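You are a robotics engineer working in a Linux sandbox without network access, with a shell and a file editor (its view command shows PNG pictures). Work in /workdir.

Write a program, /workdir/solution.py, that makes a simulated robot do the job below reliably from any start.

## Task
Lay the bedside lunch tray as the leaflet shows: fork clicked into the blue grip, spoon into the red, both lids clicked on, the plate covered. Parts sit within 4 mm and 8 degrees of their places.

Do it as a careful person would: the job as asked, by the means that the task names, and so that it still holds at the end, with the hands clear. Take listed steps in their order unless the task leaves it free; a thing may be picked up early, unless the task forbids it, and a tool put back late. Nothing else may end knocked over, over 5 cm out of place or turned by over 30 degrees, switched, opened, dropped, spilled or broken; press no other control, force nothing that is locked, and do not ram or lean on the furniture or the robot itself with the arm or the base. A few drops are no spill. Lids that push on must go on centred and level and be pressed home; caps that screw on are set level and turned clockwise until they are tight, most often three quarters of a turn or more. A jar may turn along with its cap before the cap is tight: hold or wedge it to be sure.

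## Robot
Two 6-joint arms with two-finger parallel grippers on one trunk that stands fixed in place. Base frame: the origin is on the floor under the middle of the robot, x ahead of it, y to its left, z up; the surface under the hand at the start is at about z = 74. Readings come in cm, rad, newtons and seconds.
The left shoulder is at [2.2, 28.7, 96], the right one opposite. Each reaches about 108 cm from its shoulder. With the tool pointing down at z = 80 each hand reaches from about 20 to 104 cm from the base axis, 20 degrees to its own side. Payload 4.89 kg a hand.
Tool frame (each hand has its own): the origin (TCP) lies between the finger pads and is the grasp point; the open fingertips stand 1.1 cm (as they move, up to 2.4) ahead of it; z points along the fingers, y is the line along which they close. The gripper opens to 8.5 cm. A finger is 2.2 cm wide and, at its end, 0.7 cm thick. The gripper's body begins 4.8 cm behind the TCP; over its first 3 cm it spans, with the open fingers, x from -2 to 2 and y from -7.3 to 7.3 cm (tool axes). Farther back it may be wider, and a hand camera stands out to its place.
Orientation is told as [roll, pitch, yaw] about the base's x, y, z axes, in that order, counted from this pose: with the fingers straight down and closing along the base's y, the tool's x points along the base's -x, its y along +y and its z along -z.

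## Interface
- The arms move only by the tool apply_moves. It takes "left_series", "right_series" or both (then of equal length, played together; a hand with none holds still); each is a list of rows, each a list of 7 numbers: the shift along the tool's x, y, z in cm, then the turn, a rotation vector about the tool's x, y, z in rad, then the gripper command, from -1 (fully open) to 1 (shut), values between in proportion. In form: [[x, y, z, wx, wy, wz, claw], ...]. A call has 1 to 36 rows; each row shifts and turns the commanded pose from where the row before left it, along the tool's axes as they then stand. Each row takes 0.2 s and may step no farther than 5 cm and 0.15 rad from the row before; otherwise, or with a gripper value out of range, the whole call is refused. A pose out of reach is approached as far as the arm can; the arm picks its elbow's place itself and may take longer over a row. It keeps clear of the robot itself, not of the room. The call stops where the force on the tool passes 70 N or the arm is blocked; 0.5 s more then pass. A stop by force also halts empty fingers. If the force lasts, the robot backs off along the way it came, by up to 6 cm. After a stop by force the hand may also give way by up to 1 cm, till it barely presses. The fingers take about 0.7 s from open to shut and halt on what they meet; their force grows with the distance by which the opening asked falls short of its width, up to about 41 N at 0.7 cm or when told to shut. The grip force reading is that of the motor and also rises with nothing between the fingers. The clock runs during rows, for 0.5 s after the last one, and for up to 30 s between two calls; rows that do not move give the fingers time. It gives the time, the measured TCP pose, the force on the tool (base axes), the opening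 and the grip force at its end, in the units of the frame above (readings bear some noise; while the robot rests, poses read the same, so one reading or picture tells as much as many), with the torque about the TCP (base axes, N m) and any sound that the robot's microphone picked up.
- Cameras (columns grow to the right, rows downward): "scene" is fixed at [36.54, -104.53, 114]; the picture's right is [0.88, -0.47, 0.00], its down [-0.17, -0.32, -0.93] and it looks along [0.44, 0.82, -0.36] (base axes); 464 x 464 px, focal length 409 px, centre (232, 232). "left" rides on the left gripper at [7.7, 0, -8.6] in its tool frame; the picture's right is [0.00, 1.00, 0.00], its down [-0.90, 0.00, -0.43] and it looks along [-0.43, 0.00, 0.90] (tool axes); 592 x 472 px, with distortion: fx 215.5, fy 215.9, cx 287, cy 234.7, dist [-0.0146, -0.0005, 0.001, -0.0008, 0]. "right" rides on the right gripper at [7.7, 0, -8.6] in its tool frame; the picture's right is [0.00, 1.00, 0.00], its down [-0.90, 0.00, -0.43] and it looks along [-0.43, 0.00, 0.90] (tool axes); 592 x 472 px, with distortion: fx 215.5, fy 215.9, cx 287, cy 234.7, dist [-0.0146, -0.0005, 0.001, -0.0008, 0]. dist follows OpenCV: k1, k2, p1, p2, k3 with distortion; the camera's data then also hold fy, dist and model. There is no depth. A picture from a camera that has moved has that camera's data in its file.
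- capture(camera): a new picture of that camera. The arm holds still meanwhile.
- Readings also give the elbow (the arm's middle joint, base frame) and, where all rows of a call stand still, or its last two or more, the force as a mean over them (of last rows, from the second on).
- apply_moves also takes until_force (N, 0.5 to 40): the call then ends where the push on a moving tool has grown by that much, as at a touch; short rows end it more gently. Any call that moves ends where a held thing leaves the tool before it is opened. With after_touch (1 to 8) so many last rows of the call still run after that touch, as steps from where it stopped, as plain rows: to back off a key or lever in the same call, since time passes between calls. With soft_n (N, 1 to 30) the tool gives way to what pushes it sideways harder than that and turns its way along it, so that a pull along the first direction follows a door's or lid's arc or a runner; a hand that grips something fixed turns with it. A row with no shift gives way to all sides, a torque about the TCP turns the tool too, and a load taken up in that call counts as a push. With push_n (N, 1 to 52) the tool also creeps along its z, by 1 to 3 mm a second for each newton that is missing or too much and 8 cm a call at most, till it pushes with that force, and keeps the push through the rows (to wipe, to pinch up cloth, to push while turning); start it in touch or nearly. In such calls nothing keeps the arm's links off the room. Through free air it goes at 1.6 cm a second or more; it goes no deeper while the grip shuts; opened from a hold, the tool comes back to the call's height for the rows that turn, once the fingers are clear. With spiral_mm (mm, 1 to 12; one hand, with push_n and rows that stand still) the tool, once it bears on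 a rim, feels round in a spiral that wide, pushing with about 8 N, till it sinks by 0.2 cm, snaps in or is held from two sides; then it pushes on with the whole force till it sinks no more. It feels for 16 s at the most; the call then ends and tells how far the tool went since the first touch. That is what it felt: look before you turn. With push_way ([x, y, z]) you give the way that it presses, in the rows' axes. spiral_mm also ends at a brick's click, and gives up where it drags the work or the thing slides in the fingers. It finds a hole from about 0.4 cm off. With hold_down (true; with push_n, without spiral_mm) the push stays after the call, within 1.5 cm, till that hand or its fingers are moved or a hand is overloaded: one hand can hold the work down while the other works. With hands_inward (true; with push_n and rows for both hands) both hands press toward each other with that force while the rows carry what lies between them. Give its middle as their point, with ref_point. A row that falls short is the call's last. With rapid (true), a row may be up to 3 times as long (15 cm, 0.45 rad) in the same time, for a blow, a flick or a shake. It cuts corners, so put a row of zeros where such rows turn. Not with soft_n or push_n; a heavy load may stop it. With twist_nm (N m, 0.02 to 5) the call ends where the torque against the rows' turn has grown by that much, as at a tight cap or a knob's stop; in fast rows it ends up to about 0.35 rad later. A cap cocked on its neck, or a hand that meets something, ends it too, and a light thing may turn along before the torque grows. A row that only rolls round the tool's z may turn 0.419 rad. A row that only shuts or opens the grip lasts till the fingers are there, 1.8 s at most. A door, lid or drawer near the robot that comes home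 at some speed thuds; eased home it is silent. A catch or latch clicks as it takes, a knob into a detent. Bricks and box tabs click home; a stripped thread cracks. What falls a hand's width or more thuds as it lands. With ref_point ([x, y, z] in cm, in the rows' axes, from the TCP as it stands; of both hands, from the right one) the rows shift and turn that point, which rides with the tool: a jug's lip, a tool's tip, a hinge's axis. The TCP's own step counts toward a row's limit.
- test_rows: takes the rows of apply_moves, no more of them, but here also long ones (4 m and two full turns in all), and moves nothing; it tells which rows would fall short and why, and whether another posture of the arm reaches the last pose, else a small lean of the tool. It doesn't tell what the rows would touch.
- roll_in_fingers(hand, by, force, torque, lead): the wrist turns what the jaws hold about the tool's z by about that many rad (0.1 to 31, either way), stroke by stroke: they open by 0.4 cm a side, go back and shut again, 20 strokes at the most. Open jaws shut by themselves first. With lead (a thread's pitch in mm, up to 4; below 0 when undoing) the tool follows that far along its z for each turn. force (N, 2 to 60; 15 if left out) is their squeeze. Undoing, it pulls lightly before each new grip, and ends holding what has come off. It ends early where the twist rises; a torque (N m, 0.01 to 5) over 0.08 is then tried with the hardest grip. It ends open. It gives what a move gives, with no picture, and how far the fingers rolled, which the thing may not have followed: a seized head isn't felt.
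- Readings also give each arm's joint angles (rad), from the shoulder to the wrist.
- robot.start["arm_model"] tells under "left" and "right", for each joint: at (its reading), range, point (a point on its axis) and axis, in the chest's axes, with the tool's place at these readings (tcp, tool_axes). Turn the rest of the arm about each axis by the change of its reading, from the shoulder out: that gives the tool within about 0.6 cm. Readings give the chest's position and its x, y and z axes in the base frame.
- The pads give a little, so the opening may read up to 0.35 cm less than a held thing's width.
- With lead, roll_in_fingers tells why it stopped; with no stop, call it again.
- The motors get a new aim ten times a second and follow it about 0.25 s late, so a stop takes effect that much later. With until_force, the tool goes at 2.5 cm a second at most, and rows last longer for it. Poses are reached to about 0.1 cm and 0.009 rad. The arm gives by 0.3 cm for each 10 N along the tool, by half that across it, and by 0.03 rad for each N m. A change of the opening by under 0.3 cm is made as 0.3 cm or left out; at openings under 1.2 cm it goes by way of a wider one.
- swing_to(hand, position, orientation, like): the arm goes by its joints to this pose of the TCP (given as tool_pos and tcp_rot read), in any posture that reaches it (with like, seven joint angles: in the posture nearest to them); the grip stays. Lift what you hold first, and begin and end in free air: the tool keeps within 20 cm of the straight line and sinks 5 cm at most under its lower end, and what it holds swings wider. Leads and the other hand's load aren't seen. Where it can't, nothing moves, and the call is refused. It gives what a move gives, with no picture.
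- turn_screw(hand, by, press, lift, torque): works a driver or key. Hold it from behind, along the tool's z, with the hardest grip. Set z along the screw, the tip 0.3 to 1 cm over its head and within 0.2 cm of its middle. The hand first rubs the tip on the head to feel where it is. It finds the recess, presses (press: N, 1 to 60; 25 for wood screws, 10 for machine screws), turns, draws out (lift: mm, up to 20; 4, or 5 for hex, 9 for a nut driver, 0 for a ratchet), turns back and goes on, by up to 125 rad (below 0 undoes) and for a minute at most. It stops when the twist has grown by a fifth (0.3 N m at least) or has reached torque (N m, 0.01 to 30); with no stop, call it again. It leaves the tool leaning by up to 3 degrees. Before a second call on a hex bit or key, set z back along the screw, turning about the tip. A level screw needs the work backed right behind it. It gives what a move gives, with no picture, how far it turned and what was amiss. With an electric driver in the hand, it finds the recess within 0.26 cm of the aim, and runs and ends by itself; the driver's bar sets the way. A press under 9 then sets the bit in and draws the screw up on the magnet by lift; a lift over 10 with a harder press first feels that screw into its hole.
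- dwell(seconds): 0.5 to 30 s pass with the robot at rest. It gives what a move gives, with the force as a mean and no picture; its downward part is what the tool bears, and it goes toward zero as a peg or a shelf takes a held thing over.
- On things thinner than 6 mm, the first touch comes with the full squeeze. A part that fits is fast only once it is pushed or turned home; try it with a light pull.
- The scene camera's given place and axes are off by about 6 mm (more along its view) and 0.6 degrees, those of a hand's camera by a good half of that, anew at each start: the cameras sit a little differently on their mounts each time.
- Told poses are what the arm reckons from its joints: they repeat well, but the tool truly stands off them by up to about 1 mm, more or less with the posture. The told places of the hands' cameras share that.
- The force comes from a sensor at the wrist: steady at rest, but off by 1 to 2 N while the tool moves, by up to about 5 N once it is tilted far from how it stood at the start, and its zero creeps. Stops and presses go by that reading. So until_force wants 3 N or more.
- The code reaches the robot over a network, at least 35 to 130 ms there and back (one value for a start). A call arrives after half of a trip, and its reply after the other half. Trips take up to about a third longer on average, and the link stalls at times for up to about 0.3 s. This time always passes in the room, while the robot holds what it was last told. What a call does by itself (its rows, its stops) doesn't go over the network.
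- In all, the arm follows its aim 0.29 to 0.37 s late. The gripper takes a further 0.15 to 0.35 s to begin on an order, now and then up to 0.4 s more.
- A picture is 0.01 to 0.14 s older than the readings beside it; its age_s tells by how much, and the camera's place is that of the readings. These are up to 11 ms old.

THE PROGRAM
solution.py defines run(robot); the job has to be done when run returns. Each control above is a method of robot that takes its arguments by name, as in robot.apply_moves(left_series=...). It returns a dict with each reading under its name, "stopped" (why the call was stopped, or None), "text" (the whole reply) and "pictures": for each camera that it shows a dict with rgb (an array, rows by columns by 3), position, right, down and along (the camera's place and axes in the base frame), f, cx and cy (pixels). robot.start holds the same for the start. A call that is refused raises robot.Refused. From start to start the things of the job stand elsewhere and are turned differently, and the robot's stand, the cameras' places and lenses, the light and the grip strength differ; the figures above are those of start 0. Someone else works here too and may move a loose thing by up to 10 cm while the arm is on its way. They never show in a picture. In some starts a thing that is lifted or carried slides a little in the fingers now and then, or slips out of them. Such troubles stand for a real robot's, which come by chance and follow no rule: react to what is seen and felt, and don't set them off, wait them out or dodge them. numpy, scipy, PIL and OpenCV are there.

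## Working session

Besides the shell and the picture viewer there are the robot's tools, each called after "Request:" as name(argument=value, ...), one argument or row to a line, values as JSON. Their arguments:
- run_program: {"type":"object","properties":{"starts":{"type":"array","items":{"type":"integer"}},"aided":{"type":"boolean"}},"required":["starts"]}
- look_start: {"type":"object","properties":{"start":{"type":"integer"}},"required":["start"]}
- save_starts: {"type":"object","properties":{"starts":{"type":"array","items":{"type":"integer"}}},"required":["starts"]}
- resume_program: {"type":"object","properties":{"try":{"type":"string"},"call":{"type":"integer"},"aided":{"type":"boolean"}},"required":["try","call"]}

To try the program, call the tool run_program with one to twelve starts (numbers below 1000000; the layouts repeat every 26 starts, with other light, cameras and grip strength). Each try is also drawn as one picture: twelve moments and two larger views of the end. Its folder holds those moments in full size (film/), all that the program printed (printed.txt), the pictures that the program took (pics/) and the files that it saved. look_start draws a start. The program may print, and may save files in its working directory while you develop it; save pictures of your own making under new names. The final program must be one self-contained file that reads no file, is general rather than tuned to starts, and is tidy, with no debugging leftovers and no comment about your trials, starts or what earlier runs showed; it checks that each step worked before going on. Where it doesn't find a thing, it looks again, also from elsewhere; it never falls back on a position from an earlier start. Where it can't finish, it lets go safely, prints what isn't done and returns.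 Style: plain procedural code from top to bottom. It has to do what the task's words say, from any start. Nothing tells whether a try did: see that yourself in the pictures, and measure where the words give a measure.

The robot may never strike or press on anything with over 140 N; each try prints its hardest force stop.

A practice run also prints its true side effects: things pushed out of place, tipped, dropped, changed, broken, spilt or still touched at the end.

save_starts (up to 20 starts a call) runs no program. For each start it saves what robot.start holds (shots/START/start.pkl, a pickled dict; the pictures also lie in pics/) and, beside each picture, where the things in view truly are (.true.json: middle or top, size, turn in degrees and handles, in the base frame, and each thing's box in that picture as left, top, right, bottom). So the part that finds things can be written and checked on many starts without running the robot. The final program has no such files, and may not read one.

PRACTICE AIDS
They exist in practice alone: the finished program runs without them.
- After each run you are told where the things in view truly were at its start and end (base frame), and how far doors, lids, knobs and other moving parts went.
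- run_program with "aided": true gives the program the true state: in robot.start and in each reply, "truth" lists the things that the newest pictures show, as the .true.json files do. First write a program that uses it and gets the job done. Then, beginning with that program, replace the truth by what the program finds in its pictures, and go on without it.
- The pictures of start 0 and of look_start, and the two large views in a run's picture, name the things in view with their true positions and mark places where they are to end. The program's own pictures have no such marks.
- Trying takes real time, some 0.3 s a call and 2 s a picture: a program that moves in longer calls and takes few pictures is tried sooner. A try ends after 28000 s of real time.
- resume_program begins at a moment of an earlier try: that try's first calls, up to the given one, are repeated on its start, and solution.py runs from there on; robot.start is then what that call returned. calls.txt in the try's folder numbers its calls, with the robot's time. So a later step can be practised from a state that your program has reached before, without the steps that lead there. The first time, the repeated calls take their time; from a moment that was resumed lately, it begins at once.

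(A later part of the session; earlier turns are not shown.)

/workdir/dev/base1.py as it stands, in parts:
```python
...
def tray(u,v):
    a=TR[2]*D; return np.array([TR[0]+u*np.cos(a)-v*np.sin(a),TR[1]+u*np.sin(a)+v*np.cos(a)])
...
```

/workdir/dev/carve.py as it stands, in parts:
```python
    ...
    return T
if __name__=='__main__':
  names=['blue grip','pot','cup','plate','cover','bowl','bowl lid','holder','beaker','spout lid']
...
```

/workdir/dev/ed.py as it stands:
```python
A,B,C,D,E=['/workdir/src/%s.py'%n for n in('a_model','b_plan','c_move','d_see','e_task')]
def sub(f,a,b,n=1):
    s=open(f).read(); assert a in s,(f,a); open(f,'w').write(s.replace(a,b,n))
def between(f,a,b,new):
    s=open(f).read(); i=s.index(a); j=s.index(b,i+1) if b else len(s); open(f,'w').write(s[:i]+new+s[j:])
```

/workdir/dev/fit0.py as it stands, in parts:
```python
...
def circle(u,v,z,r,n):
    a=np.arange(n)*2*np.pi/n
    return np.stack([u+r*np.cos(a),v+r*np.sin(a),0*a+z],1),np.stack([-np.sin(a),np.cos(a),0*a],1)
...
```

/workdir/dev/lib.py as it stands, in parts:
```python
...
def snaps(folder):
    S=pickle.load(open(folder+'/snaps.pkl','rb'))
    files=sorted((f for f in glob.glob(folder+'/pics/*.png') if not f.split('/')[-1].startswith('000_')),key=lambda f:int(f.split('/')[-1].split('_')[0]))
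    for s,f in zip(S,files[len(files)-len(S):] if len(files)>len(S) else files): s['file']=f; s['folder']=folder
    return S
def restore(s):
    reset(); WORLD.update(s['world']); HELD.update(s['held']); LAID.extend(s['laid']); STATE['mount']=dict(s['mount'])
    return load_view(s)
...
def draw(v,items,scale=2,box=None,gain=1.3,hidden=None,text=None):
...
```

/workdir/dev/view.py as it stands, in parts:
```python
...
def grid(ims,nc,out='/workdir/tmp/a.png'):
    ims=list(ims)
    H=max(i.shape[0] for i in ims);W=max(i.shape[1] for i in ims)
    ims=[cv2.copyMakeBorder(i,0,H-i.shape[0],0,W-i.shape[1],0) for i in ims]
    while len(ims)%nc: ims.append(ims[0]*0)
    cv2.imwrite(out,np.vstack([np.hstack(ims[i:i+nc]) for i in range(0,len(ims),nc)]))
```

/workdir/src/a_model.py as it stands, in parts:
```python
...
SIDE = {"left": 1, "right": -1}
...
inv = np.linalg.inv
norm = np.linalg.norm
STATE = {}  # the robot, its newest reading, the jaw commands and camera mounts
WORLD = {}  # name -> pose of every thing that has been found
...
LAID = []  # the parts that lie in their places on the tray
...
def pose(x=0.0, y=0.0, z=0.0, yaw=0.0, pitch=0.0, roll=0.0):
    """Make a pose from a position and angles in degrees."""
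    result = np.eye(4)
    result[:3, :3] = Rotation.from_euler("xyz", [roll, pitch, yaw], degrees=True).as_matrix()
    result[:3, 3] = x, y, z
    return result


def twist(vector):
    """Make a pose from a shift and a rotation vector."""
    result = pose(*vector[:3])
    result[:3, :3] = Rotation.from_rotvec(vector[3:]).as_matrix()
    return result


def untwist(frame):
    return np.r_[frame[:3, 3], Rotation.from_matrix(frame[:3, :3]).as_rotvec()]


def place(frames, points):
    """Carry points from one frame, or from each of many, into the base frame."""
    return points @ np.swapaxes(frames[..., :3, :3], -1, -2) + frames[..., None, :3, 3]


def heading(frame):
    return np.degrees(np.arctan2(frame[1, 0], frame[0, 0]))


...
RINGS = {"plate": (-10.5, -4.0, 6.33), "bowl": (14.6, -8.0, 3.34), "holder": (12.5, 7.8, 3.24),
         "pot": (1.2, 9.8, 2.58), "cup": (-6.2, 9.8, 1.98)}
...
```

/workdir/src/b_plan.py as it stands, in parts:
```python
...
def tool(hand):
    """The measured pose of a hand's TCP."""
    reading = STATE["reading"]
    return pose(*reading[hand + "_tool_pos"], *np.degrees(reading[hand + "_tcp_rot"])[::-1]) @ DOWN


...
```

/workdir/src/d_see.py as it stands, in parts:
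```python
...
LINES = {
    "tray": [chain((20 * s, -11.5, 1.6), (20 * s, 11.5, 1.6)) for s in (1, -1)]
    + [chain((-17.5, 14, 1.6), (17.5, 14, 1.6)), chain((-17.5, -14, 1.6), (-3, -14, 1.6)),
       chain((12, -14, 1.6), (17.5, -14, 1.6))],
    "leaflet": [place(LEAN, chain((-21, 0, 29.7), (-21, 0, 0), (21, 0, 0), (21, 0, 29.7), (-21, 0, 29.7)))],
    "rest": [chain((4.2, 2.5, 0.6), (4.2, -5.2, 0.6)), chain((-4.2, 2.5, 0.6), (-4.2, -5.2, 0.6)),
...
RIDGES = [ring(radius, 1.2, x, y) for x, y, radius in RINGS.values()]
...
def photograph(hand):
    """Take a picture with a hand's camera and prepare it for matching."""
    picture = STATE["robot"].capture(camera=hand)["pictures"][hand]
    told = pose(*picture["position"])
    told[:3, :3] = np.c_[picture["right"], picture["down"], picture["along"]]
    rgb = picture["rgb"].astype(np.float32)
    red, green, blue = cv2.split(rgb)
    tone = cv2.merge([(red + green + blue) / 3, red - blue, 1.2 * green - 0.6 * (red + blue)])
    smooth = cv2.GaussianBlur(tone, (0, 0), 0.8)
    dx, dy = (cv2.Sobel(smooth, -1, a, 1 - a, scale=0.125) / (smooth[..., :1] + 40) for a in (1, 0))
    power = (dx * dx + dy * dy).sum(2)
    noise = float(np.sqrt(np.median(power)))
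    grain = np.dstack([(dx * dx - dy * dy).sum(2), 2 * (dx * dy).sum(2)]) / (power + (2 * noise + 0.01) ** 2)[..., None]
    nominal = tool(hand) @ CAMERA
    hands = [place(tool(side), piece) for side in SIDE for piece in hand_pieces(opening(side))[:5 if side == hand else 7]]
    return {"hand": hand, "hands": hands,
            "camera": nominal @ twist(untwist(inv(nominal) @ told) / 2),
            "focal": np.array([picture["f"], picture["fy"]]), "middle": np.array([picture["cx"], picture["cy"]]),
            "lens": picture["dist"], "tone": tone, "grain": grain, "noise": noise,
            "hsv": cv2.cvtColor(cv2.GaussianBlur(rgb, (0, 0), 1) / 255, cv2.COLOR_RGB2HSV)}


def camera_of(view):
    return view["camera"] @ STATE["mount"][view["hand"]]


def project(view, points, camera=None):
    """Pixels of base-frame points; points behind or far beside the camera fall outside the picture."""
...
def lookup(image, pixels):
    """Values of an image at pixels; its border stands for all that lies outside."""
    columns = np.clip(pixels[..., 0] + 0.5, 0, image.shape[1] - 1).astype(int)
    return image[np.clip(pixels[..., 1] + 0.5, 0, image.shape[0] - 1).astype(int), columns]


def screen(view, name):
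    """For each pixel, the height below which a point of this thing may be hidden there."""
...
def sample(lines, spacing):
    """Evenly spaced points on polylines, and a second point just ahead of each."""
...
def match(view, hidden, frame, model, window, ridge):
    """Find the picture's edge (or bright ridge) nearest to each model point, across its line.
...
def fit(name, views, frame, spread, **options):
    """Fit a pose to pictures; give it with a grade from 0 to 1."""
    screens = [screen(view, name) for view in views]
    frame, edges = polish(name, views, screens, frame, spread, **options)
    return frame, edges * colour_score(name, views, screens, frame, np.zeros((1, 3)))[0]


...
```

```bash
cd /workdir/dev; free -g | head -2; cat > ba.py <<'E'
from carve import *
def slim(v): return {k:x for k,x in v.items() if k not in('rgb','grain','hsv')}
def load(d,every=1):
    S=snaps(d); V=[];SC=[]; n0=sum('survey' in s['tag'] for s in S)
    for i,s in enumerate(S):
        if i>=n0 and i%every: continue
        v=restore(s); v['tag']=s['tag']
        if 'tray' not in WORLD: WORLD.update(S[n0-1]['world'])
        V.append(slim(v)); SC.append(screen(v,'tray').astype(np.float16))
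    return S,V,SC,n0
def ba(V,SC,tray,mount,use,windows=(.3,.15,.1,.05,.05),show=False):
    # 0:3 tray, 3:15 mounts, 15:25 intr, 25:37 base, 37 z
    sp=np.r_[1,1,.1,([.5]*3+[.01]*3)*2,np.array([.02,.01,3,3,.01]*2)*use[0],np.array(([.1]*3+[.003]*3)*2)*use[1],.3*use[2]]; free=np.flatnonzero(sp); x=np.zeros(len(sp))
    def vw(v,x):
        k=list(SIDE).index(v['hand']); i=x[15+5*k:20+5*k]; w=dict(v); piv=pose(70,0,80)
        w['camera']=piv@twist(x[25+6*k:31+6*k])@inv(piv)@v['camera']@mount[v['hand']]@twist(x[3+6*k:9+6*k]); w['focal']=v['focal']*(1+i[0])*[1,1+i[1]]; w['middle']=v['middle']+i[2:4]; w['lens']=np.add(v['lens'],[i[4],0,0,0,0]); return w
    STATE['mount']={h:np.eye(4) for h in SIDE}
    T=lambda x:tray@pose(x[0],x[1],x[37],np.degrees(x[2]))
    for win in windows:
        M=[]
        for v,h in zip(V,SC):
            w=vw(v,x); a=match(w,h,T(x),sample(LINES['tray'],1.5),win,False); b=match(w,h,T(x),sample(RIDGES,.6),win,True)
            M.append((v,[np.concatenate(p) for p in zip(a,b)]))
        W=np.concatenate([m[3] for _,m in M])
        def mis(x):
            t=T(x); return np.concatenate([((project(w:=vw(v,x),place(t,m[0]),w['camera'])-m[1])*m[2]).sum(1) for v,m in M])
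        for _ in range(2):
            e=mis(x); J=np.stack([mis(x+1e-4*np.eye(len(x))[k])-e for k in free],1)/1e-4; tr=W/(1+(e/(.5+6*win))**2)
            x[free]-=np.linalg.solve((J.T*tr)@J+np.diag(sp[free]**-2.),(J.T*tr)@e+x[free]/sp[free]**2)
    e=mis(x); q=(W*np.exp(-.5*e**2)).sum()/len(W)
    print(use,'q %.3f med %.3f'%(q,np.median(abs(e[W>.5]))),T(x)[:3,3],round(heading(T(x)),2),*[(untwist(mount[h]@twist(x[3+6*k:9+6*k]))*[1,1,1,57.3,57.3,57.3]).round(2) for k,h in enumerate(SIDE)],x[15:25].round(3) if use[0] else '',(x[25:37]*([1,1,1,57.3,57.3,57.3]*2)).round(2) if use[1] else '',flush=True)
    return x,M,e,W,vw,T
if __name__=='__main__':
  for d in sys.argv[1:]:
    S,V,SC,n0=load(d,3); print(d,[(t['centre'],t['yaw']) for s in (S[2],S[-1]) for t in s['truth'] if 'tray' in t['name']],S[0]['pic']['f'],S[0]['pic']['dist'])
    for use in((0,0,0),(0,0,1),(1,0,0),(0,1,0),(1,1,0)): ba(V,SC,S[n0]['world']['tray'],S[n0]['mount'],use)
E
python ba.py ../runs/020_start0 ../runs/020_start1 > ../tmp/o1 & python ba.py ../runs/020_start4; wait; cat ../tmp/o1
```

```text
               total        used        free      shared  buff/cache   available
Mem:               3           0           3           0           0           3
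../runs/020_start4 [([68.9, -9.8, 75.5], -89.0), ([68.9, -9.8, 75.5], -89.0)] 215.5 [-0.015 -0.001  0.001 -0.001  0.   ]
(0, 0, 0) q 0.746 med 0.391 [68.945 -9.925 74.   ] -88.97 [ 0.1   0.03  0.14 -0.08  0.   -0.28] [ 0.28 -0.02  0.45 -0.07  0.17 -0.12]  
(0, 0, 1) q 0.747 med 0.393 [68.944 -9.926 74.019] -88.97 [ 0.1   0.04  0.13 -0.09  0.   -0.28] [ 0.28 -0.02  0.44 -0.08  0.18 -0.12]  
(1, 0, 0) q 0.755 med 0.357 [68.944 -9.922 74.   ] -88.96 [ 0.07  0.05  0.07 -0.22 -0.12 -0.29] [ 0.24 -0.01  0.41 -0.05  0.17 -0.13] [ 0.003 -0.    -0.881  0.669  0.001  0.001 -0.    -0.527 -0.088  0.001] 
(0, 1, 0) q 0.758 med 0.364 [68.935 -9.925 74.   ] -88.99 [ 0.09  0.07  0.11 -0.07 -0.01 -0.23] [ 0.26 -0.01  0.43 -0.09  0.16 -0.11]  [ 0.02 -0.03 -0.05  0.03  0.14  0.03 -0.02  0.03 -0.02  0.02 -0.04 -0.03]
(1, 1, 0) q 0.768 med 0.324 [68.938 -9.926 74.   ] -88.99 [ 0.05  0.09 -0.   -0.2  -0.17 -0.25] [ 0.21 -0.    0.39 -0.08  0.12 -0.12] [ 0.004 -0.    -1.096  0.608  0.001  0.001 -0.    -0.733  0.046  0.001] [ 0.02 -0.03 -0.07 -0.04  0.1   0.03 -0.02  0.03 -0.01  0.05 -0.08 -0.03]
../runs/020_start0 [([73.7, -13.2, 75.5], -92.0), ([73.7, -13.2, 75.5], -92.0)] 215.5 [-0.015 -0.001  0.001 -0.001  0.   ]
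(0, 0, 0) q 0.666 med 0.509 [ 73.764 -13.166  74.   ] -91.43 [ 0.38  0.4   0.91  0.33  0.33 -0.17] [ 0.17  0.12  0.41  0.43 -0.1   0.1 ]  
(0, 0, 1) q 0.667 med 0.501 [ 73.766 -13.168  74.033] -91.43 [ 0.38  0.43  0.9   0.35  0.33 -0.17] [ 0.17  0.12  0.38  0.41 -0.09  0.1 ]  
(1, 0, 0) q 0.679 med 0.423 [ 73.778 -13.171  74.   ] -91.43 [ 0.46  0.39  0.82  0.59  0.12 -0.12] [ 0.12  0.17  0.34  0.33 -0.07  0.11] [ 0.005  0.005 -0.381 -1.134  0.002  0.003 -0.001 -0.365  0.818  0.001] 
(0, 1, 0) q 0.719 med 0.356 [ 73.742 -13.14   74.   ] -91.46 [ 0.33  0.48  0.73  0.37  0.42 -0.1 ] [ 0.16  0.13  0.36  0.36 -0.14  0.13]  [ 0.07 -0.04 -0.21 -0.13 -0.15 -0.05 -0.07  0.04 -0.04  0.03  0.07  0.05]
(1, 1, 0) q 0.731 med 0.305 [ 73.752 -13.139  74.   ] -91.47 [ 0.37  0.47  0.65  0.33  0.2  -0.11] [ 0.12  0.18  0.28  0.26 -0.11  0.14] [ 0.006  0.002 -0.718  0.348  0.     0.004 -0.001 -0.309  0.95   0.   ] [ 0.08 -0.04 -0.17 -0.15 -0.18 -0.03 -0.08  0.04 -0.02  0.07 -0.04  0.03]
../runs/020_start1 [([66.4, 1.2, 75.5], -91.0), ([66.4, 1.2, 75.5], -91.0)] 215.5 [-0.015 -0.001  0.001 -0.001  0.   ]
(0, 0, 0) q 0.804 med 0.312 [66.445  1.222 74.   ] -91.04 [ 0.14  0.19  0.26  0.28  0.32 -0.06] [ 0.03  0.19 -0.21 -0.19  0.08  0.12]  
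(0, 0, 1) q 0.806 med 0.315 [66.449  1.223 74.051] -91.03 [ 0.14  0.16  0.22  0.21  0.31 -0.07] [ 0.03  0.22 -0.25 -0.19  0.08  0.12]  
(1, 0, 0) q 0.814 med 0.273 [66.449  1.222 74.   ] -90.98 [ 0.09  0.18  0.25  0.2   0.27 -0.11] [-0.02  0.21 -0.22 -0.2   0.03  0.1 ] [-0.    -0.003 -0.793  0.222  0.001 -0.    -0.001 -0.8    0.133  0.001] 
(0, 1, 0) q 0.818 med 0.265 [66.449  1.207 74.   ] -91.02 [ 0.13  0.18  0.21  0.2   0.34 -0.09] [ 0.04  0.19 -0.21 -0.19  0.09  0.11]  [-0.02  0.03 -0.06 -0.15  0.03 -0.    0.02 -0.03  0.   -0.02  0.06  0.  ]
(1, 1, 0) q 0.825 med 0.245 [66.449  1.213 74.   ] -91.0 [ 0.09  0.18  0.23  0.15  0.3  -0.13] [-0.    0.21 -0.23 -0.21  0.05  0.11] [-0.002 -0.001 -0.646  0.214  0.001  0.    -0.002 -0.693  0.183  0.001] [-0.02  0.03 -0.05 -0.11  0.03 -0.03  0.02 -0.03  0.   -0.01  0.05  0.03]
```

```bash
cd /workdir/dev; python - <<'E'
from ed import *
sub(D,'"middle": np.array([picture["cx"], picture["cy"]]),','"middle": np.array([picture["cx"], picture["cy"]]) - 0.5,')
E
cat > t_put.py <<'E'
from carve import *
ims=[]
for d in sys.argv[1:]:
    seen=set()
    for s in snaps(d):
        fn,n=s['tag'].split('/')[0].split(':')
        if fn not in('put','insert') or n in seen: continue
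        seen.add(n); v=restore(s); t0=WORLD['tray']
        f,g=fit('tray',[v],t0,(.2,.2,0,0,0,.01)); h=s['hand']
        p,gp=fit(n,[v],WORLD[n],(0.15, 0.05, 0.1, 0.02, 0.03, 0.01), pivot=tool(h) @ pose(z=1.5))
        im=draw(v,[('tray',f),(n,p)],1,text='%s %d %.2f %s %.2f'%(n,s['id'],g,(f-t0)[:2,3].round(2),gp))[:340,70:520]; ims.append(im)
grid(ims,4)
E
python t_put.py ../runs/020_start4
```

```text
(no output)
```

View /workdir/tmp/a.png

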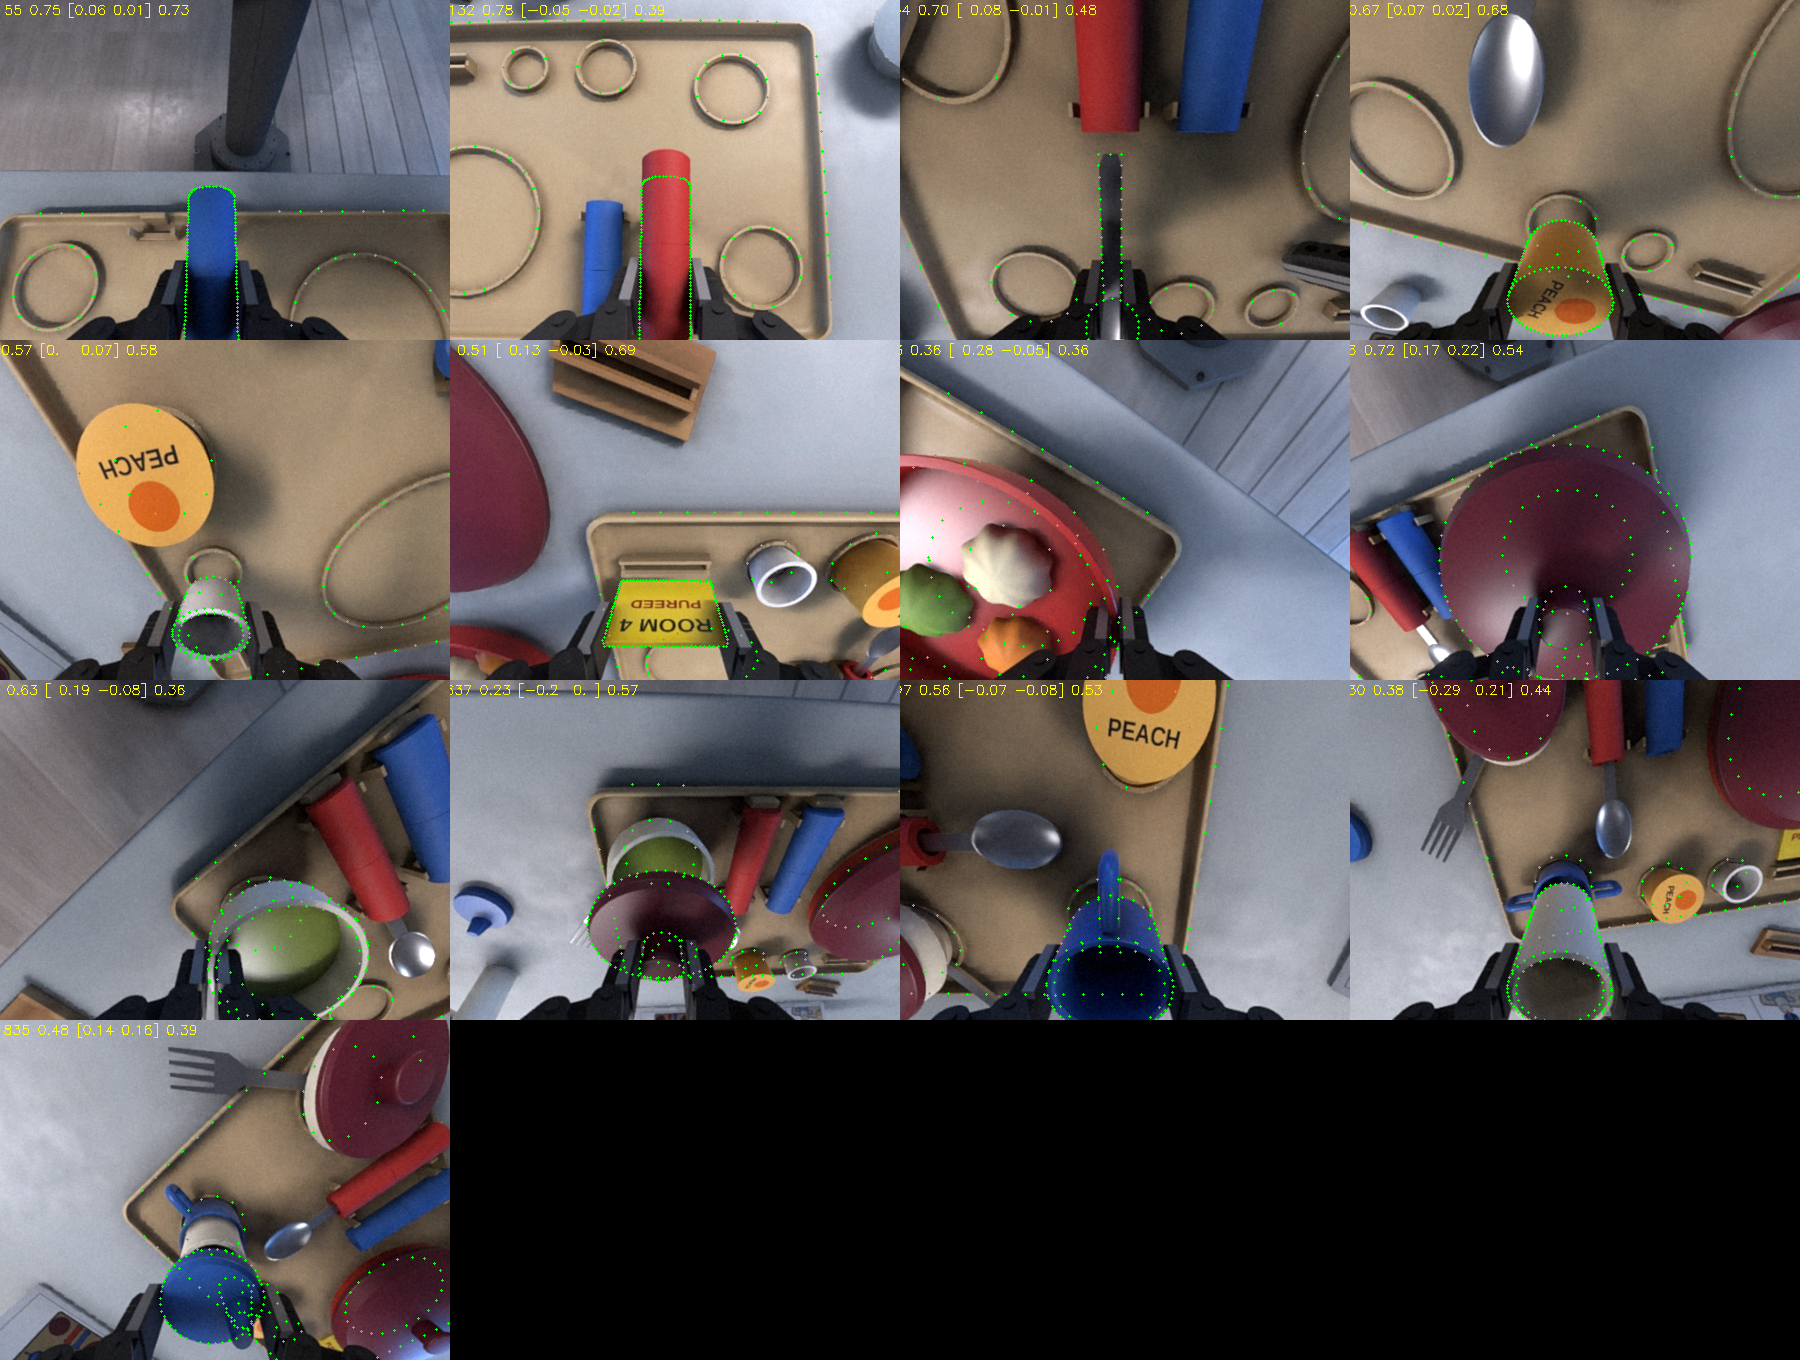

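```bash
cd /workdir; sed -n '/> lay (blue grip)/,/> lay (red grip)/p' runs/020_start1/log.txt | grep -v photo | cut -c1-190 | sed -n '1,3p;14,32p'; cd dev; cat > t_show.py <<'E'
from carve import *
ims=[]
for a in sys.argv[2:]:
    d,ids=a.split(':'); S={s['id']:s for s in snaps('../runs/'+d)}
    for i in map(int,ids.split(',')):
        s=S[min(S,key=lambda k:abs(k-i))]; v=restore(s); n=[x.split(':')[1] for x in s['tag'].split('/') if x.split(':')[1]]
        im=draw(v,[(n[0],WORLD[n[0]])] if n and n[0] in WORLD and sys.argv[1]!='0' else [],1,text=' '*12+'%s %d'%(s['tag'].split('/')[0],s['id']))[:360,70:520]; ims.append(im)
grid(ims,4)
E
grep -E "photo.*(red grip|card)" ../runs/020_start4/log.txt | awk '{printf "%s ",$3}'; grep -E "photo.*(blue grip)" ../runs/020_start1/log.txt | awk '{printf "%s ",$3}'
```

```text
 101.9  > lay (blue grip)
 101.9    = plan (blue grip, <53.33 -0.35 76.60 | -91.0 0.0 -90.0>) -> (left, <0.40 -1.11 6.19 | -70.0 50.0 180.0>, <0.00 0.00 0.00 | -20.0 0.0 0.0>) 
 101.9    > take (blue grip)
 113.5      = recheck (blue grip, v44) -> 0.04 
 113.5      .45 l 10 {'until_force': 4} [61.48 52.37 80.18] F [-2.3 -1.1 -0.2] w 3.92 g 0.0   
 116.5      .46 l 2  [61.4  52.27 80.19] F [-1.9 -1.  -0.3] w 3.92 g 0.1   
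 117.5      .47 l 2  [61.4  52.27 80.19] F [-2.1 -1.  -0.1] w 3.92 g 0.0   
 118.6      .48 l 2  [61.41 52.29 80.21] F [-2.1 -0.9 -0.4] w 3.92 g 0.0   
 119.7      .49 l 2  [61.41 52.28 80.2 ] F [-2.4 -1.1 -0.1] w 3.92 g 0.1   
 120.8      .51 l 2  [61.42 52.28 80.2 ] F [-2.3 -1.1 -0.3] w 2.8 g 43.7   
 122.6      .53 l 5  [61.42 52.3  83.18] F [-2.4 -1.  -2. ] w 2.8 g 44.1   
 124.4      = fit (blue grip, (v54), <60.99 53.39 76.99 | 0.2 0.2 -0.2>, (0.15, 0.05, 0.10, 0.02 ..)) -> (<61.00 53.44 77.00 | 0.1 0.1 0.2>, 0.71) 
 124.4    = take  -> (left, <0.00 0.00 0.00 | -20.0 0.0 0.0>) 
 124.4    > put (left, <0.00 0.00 0.00 | -20.0 0.0 0.0>)
 124.4      .55 l 26  [59.33 -0.41 81.5 ] F [-0.8 -1.2  0.7] w 2.8 g 43.4   
 130.4      = fit (blue grip, (v56), <53.15 -0.28 80.30 | -91.3 -19.7 -90.0>, (0.15, 0.05, 0.10, 0.02 ..)) -> (<53.22 -0.35 80.35 | -91.1 -19.7 -90.4>, 0.71) 
 130.4      = fit (tray, (v56), <66.46 1.22 74.00 | -91.0 0.0 0.0>, (0.20, 0.20, 0, 0 ..)) -> (<66.43 1.22 74.00 | -91.0 0.0 0.0>, 0.71) 
 130.4      .57 l 2  [59.39 -0.39 79.84] F [-0.9 -1.1  0.2] w 2.8 g 43.7   
 131.7      .58 l 2  [59.38 -0.38 79.82] F [-1.  -1.2  0.7] w 2.8 g 43.1   
 132.7      .59 l 2  [59.4  -0.43 79.78] F [-1.  -1.2  0.7] w 2.8 g 43.7   
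 133.8      .60 l 2  [59.43 -0.32 79.77] F [-0.9 -1.7  0.4] w 2.8 g 44.1   
 134.9      .62 l 13 {'until_force': 3} [59.47 -0.35 79.16] F [ 0.5 -1.4  0. ] w 2.8 g 44.0  stopped in row 6 (left hand): the force on the tool changed by as much as was asked; the c 
89 97 99 107 115 120 126 128 130 132 137 139 144 147 152 154 159 165 167 169 171 176 178 183 321 323 328 330 332 334 336 341 347 349 351 353 358 360 362 367 369 371 376 378 380 384 386 388 393 395 397 401 403 405 410 412 414 419 421 423 426 428 430 435 437 39 44 50 52 54 56 61 63 65 70 72 74 79 81 83 88 90 92 97 99 101 106 108 110 115 117 119 124 126 128 133 135 137 142 144 
```

```bash
cd /workdir/dev; python t_show.py 1 020_start1:56,63,72,144 020_start4:89,99,126,130,321,328,336,347
```

```text
(no output)
```

View /workdir/tmp/a.png

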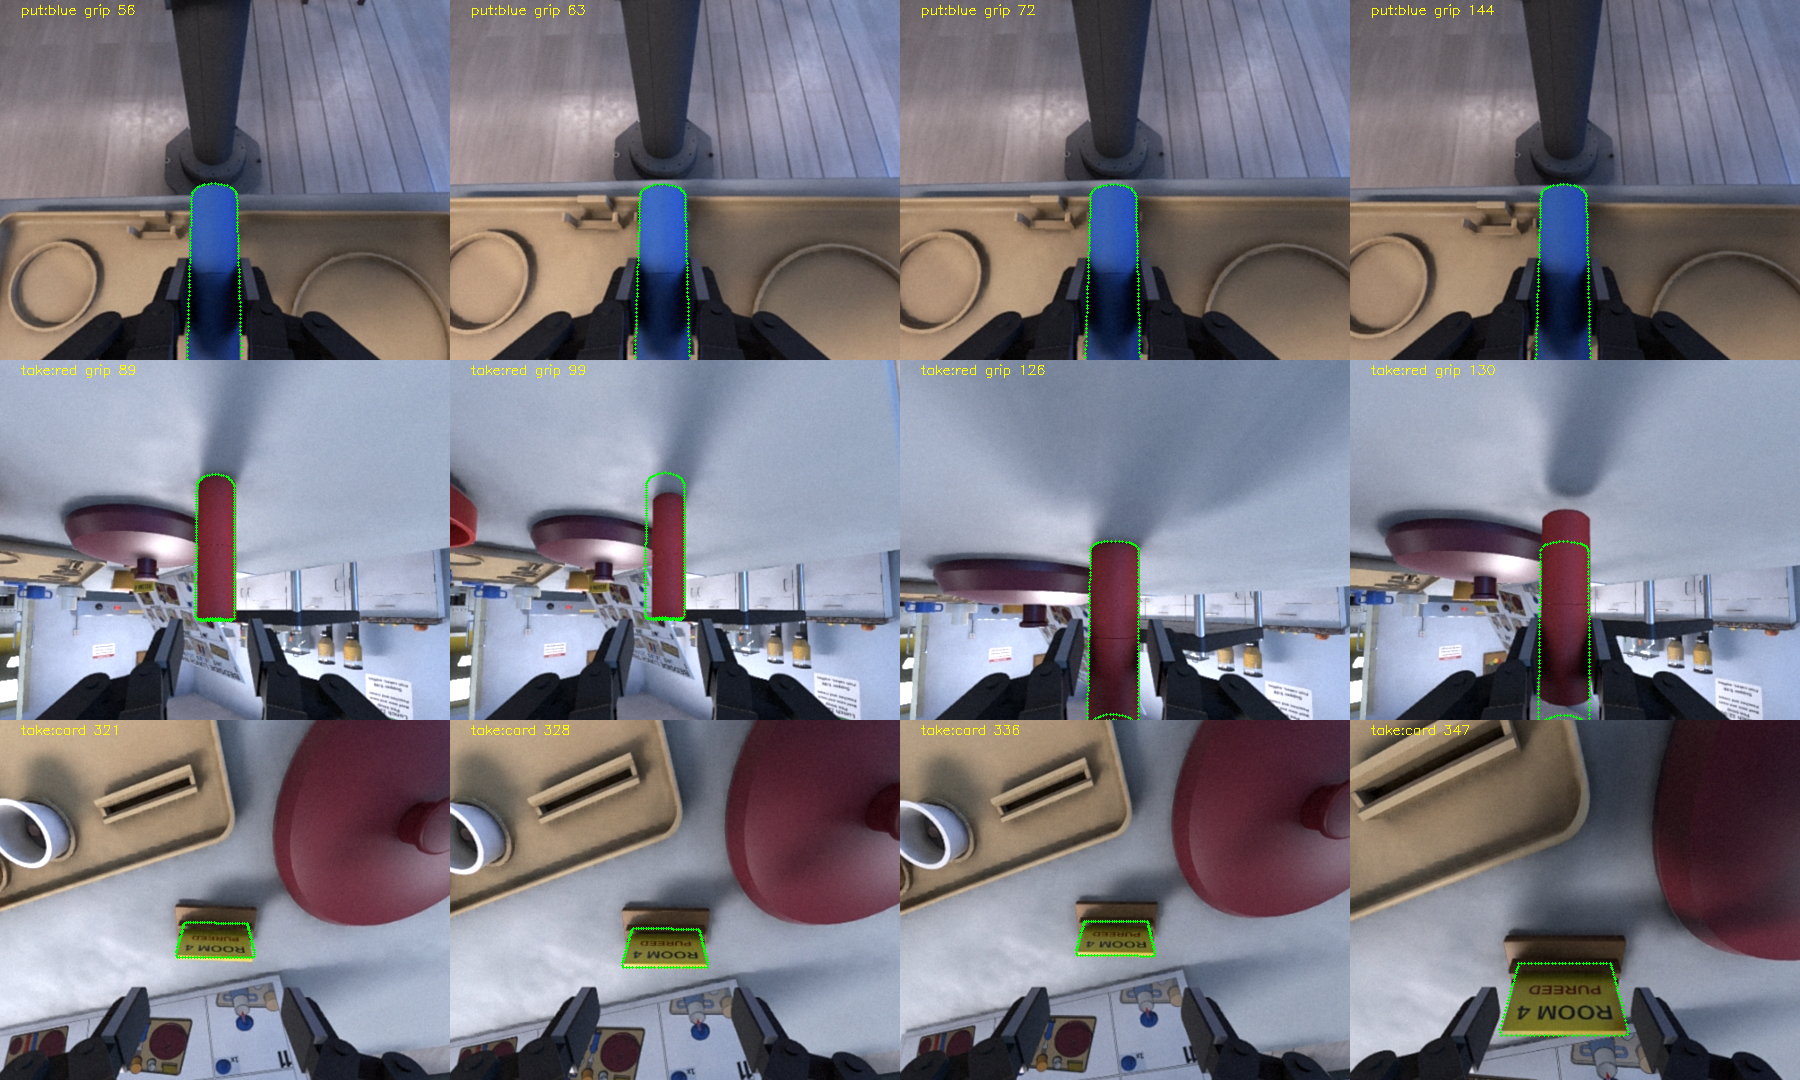

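```bash
cd /workdir/dev; sed -n '/> lay (blue grip)/,/> lay (red grip)/p' ../runs/020_start1/log.txt | grep "until_force': 3" | cut -c38-90 | tr '\n' ';'; cat > ortho2.py <<'E'
from carve import *
cx,cy,RX,RY=eval(sys.argv[1]); zs=eval(sys.argv[2]); K=50; NX,NY=int(2*RX*K),int(2*RY*K)
x,y=np.meshgrid(np.linspace(cx-RX,cx+RX,NX),np.linspace(cy+RY,cy-RY,NY)); ims=[]
acc=[[0,0] for z in zs]
for d in sys.argv[3:]:
    S=snaps(d); n0=sum('survey' in s['tag'] for s in S)
    for s in S[8:n0]:
        s['world']=S[n0]['world']; s['mount']=S[n0]['mount']; v=restore(s); hid=screen(v,'tray'); T=WORLD['tray']
        for a,z in zip(acc,zs):
            p=place(T,np.stack([x,y,x*0+z],-1).reshape(-1,3)); u=project(v,p); fr=(lookup(hid,u)<p[:,2]).reshape(NY,NX,1)
            a[0]+=cv2.remap(v['rgb'],u.astype(np.float32).reshape(NY,NX,2),None,cv2.INTER_LINEAR)*fr*1.; a[1]+=fr
for a,z in zip(acc,zs):
    im=a[0]/(a[1]+1e-3); im=np.clip((im-im.mean())*3+140,0,255).astype(np.uint8)[:,:,::-1].copy()
    for k in range(int(cx-RX),int(cx+RX)+1):
        for l in range(int(cy-RY),int(cy+RY)+1):
            cv2.circle(im,(int((k-cx+RX)*K),int((cy+RY-l)*K)),1,(255,255,0),-1)
            if k==int(cx-RX)+1 or l==int(cy+RY)-1: cv2.putText(im,f'{k},{l}',(int((k-cx+RX)*K),int((cy+RY-l)*K)),0,.35,(255,255,255))
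    cv2.putText(im,str(z),(3,14),0,.5,(255,255,255)); ims.append(im)
grid(ims,3)
E
python ortho2.py "(4.2,-12,5.5,3)" "(0.7,1.2,1.6,2.2,2.6,2.9)" ../runs/020_start0 ../runs/020_start1 ../runs/020_start4; cp ../tmp/a.png ../tmp/b.png;python ortho2.py "(-15.5,11,5.5,3.6)" "(0.7,1.4,1.7)" ../runs/020_start0 ../runs/020_start1 ../runs/020_start4; python -c "
import cv2,numpy as np
cv2.imwrite('../tmp/a.png',np.vstack([cv2.imread('../tmp/b.png'),cv2.imread('../tmp/a.png')]))"
```

```text
3} [59.47 -0.35 79.16] F [ 0.5 -1.4  0. ] w 2.8 g 44.;3} [59.49 -0.48 79.2 ] F [ 0.3 -1.7  0.1] w 2.8 g 43.;3} [59.47 -0.4  79.22] F [-0.8 -1.6  0.2] w 2.8 g 44.;3} [59.25 -0.39 79.26] F [-0.3 -1.3  1.6] w 2.8 g 43.;3} [59.44 -0.27 79.2 ] F [-0.6 -1.3  0.2] w 2.8 g 43.; 3} [59.38 -0.59 79.22] F [ 0.3 -1.4  1.6] w 2.8 g 43; 3} [59.52 -0.21 78.29] F [-0.8 -2.6  1. ] w 2.8 g 43; 3} [59.15 -0.53 79.31] F [-0.3 -1.5  1.6] w 2.8 g 43; 3} [59.51 -0.58 78.16] F [-0.9 -1.5  0.4] w 2.8 g 43; 3} [59.05 -0.2  79.3 ] F [-0.9 -1.3  1.9] w 2.8 g 43;
```

View /workdir/tmp/a.png

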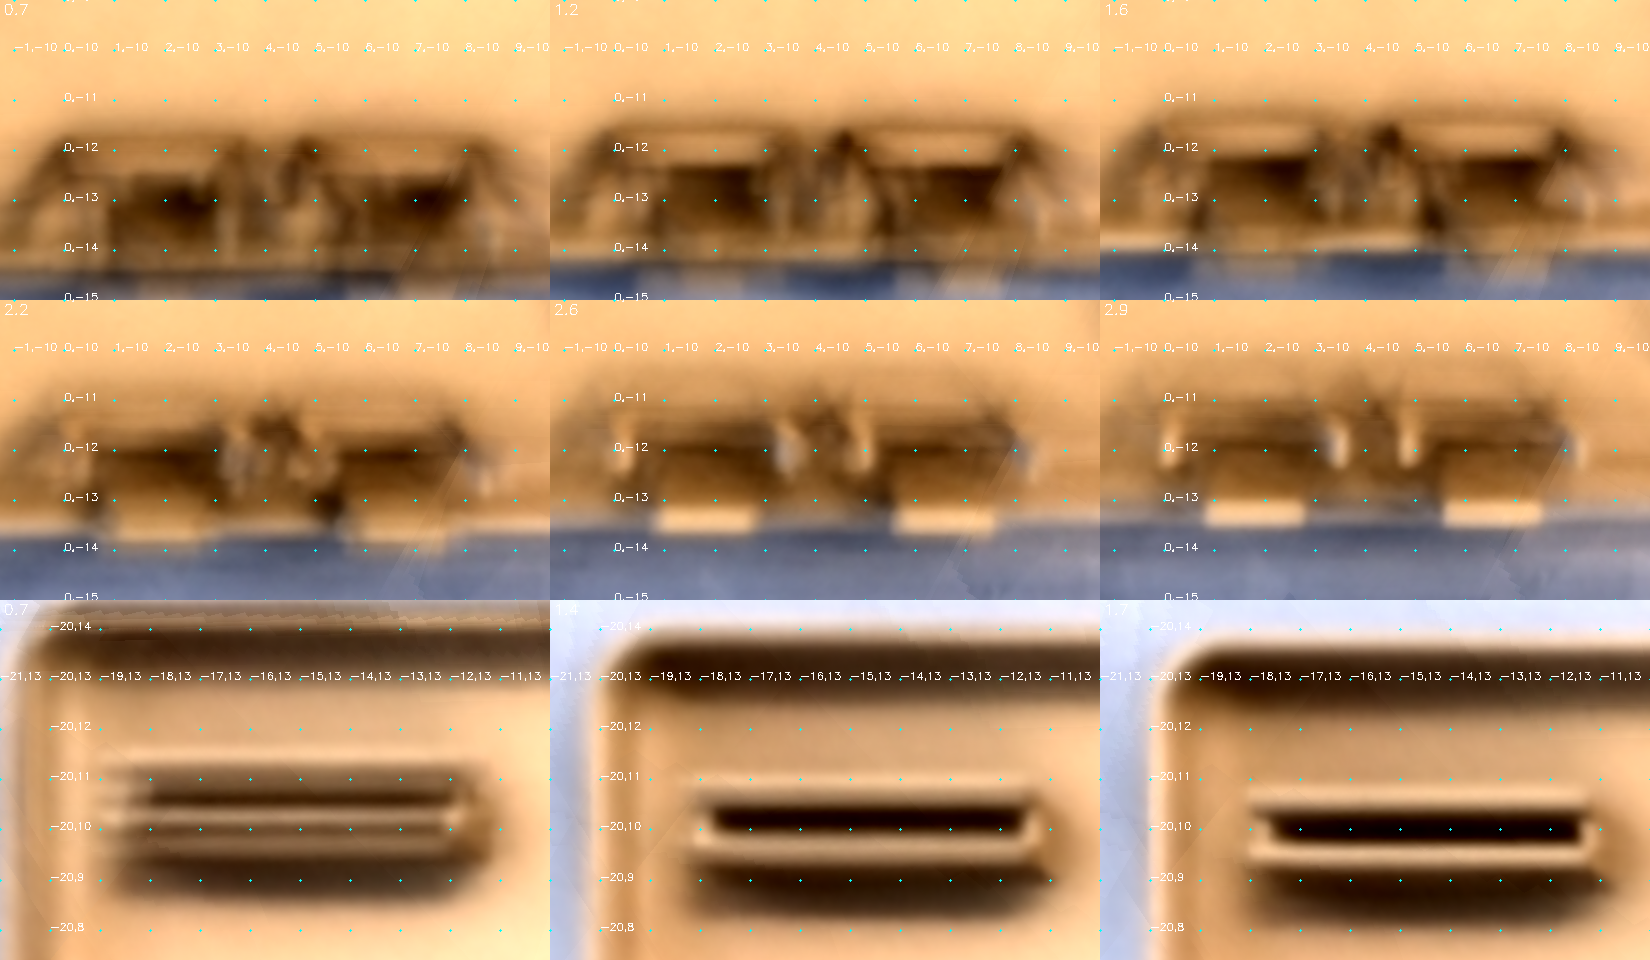

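```bash
cd /workdir/dev; cat > carve3.py <<'E'
from carve import *
# name: (function (a,z,t)->points, a range, t values)
J={'slot v':(lambda a,z,t:(t+0*a,a,z),(8.5,11.2),np.linspace(-17,-12,6)),
   'slot u':(lambda a,z,t:(a,t+0*a,z),(-18.6,-16.6),(9.7,9.8,9.9)),
   'slot u2':(lambda a,z,t:(a,t+0*a,z),(-12.4,-10.4),(9.7,9.8,9.9)),
   'rim +v':(lambda a,z,t:(t+0*a,a,z),(12.8,14.8),np.linspace(-16,16,12)),
   'rim -v':(lambda a,z,t:(t+0*a,a,z),(-14.8,-12.8),(-16,-13,-10,-7,-4,12,14,16)),
   'rim +u':(lambda a,z,t:(a,t+0*a,z),(18.8,20.8),np.linspace(-11,11,10)),
   'rim -u':(lambda a,z,t:(a,t+0*a,z),(-20.8,-18.8),np.linspace(-11,11,10))}
for n,(x,y,r) in RINGS.items(): J[n]=((lambda a,z,t,x=x,y=y:(x+a*np.cos(t),y+a*np.sin(t),z)),(r-.9,r+.9),np.arange(0,6.28,.4))
acc={n:[0,0] for n in J}; G={n:np.meshgrid(np.arange(*j[1],.025),np.arange(2.6,-.1,-.025)) for n,j in J.items()}
for d in sys.argv[1:]:
    S=snaps(d); n0=sum('survey' in s['tag'] for s in S); T=S[n0]['world']['tray']
    for k,s in enumerate(S):
        if k<8 or (k>n0 and k%2): continue
        if k<n0: s['world']=S[n0]['world']; s['mount']=S[n0]['mount']
        v=restore(s); hid=screen(v,'tray'); cam=camera_of(v)
        sm=cv2.GaussianBlur(v['tone'],(0,0),.7); dx,dy=(cv2.Sobel(sm,-1,a,1-a,scale=.125)/(sm[...,:1]+40) for a in(1,0))
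        for n,(fn,_,ts) in J.items():
            if n in LAID: continue
            a,z=G[n]
            for t in ts:
                p=place(T,np.stack(fn(a,z,t),-1).reshape(-1,3))
                if norm(p[0]-cam[:3,3])>30: continue
                q=place(T,np.stack(fn(a,z,t+.01),-1).reshape(-1,3)); u=project(v,p); fr=lookup(hid,u)<74.5
                if not fr.all(): continue
                w=project(v,q)-u; w/=norm(w,axis=1,keepdims=True)+1e-9
                gx,gy=(cv2.remap(g,u.astype(np.float32).reshape(*a.shape,2),None,cv2.INTER_LINEAR).reshape(-1,3) for g in(dx,dy))
                acc[n][0]+=np.sqrt(norm(gx*w[:,1:]-gy*w[:,:1],axis=1)).reshape(a.shape); acc[n][1]+=1
ims=[]
from scipy.ndimage import maximum_filter,gaussian_filter
for n,(e,c) in acc.items():
    a,z=G[n]; hp=gaussian_filter(e/c,.7)-gaussian_filter(e/c,8); pk=np.argwhere((hp==maximum_filter(hp,7))&(hp>.4*hp.max()))
    print(n,c,' '.join('(%.2f %.2f %.1f)'%(a[i,j],z[i,j],100*hp[i,j]) for i,j in sorted(map(tuple,pk),key=lambda p:-hp[p])[:5]))
    im=cv2.resize(cv2.applyColorMap((255*(e-e.min())/np.ptp(e)).astype(np.uint8),cv2.COLORMAP_INFERNO),None,fx=2.6,fy=2.6); cv2.putText(im,n,(3,14),0,.5,(255,255,255)); ims.append(im)
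grid(ims,6)
E
time python carve3.py ../runs/020_start0 ../runs/020_start1 ../runs/020_start4
```

```text
slot v 176 (9.63 1.90 10.7) (10.30 1.98 10.3) (9.78 1.68 9.9) (9.90 1.55 9.8) (9.83 1.03 9.3)
slot u 67 (-17.95 1.58 7.5) (-17.60 1.65 6.3) (-17.93 1.78 5.5) (-17.90 0.23 4.3) (-17.65 1.33 4.1)
slot u2 114 (-11.42 1.68 9.4)
rim +v 414 (13.63 1.78 11.1) (13.13 0.58 6.8) (14.10 1.30 5.0) (13.78 1.48 4.6) (13.40 2.03 4.6)
rim -v 436 (-14.07 1.35 7.3) (-13.92 1.78 6.5) (-13.67 2.28 6.1) (-14.00 0.55 4.5) (-14.37 0.68 4.1)
rim +u 445 (19.60 1.70 7.5) (20.00 1.33 3.0)
rim -u 174 (-19.98 1.78 7.7) (-20.40 0.85 3.6)
plate 751 (6.48 1.25 4.3) (6.16 1.25 3.6) (6.33 0.98 2.7)
bowl 677 (3.39 0.93 6.4) (3.49 1.15 5.8) (3.16 1.18 3.8) (3.69 1.55 2.9) (3.86 0.48 2.6)
holder 571 (3.29 1.00 6.5) (3.06 1.28 4.1) (2.99 0.65 3.2)
pot 412 (2.40 1.25 4.8) (2.75 1.25 4.5) (2.55 0.93 4.4) (2.35 0.53 2.3)
cup 469 (2.15 1.25 4.7) (1.98 0.98 4.2) (1.83 1.25 3.8) (2.15 0.70 2.2)
real	0m26.017s
user	0m24.911s
sys	0m0.853s
```

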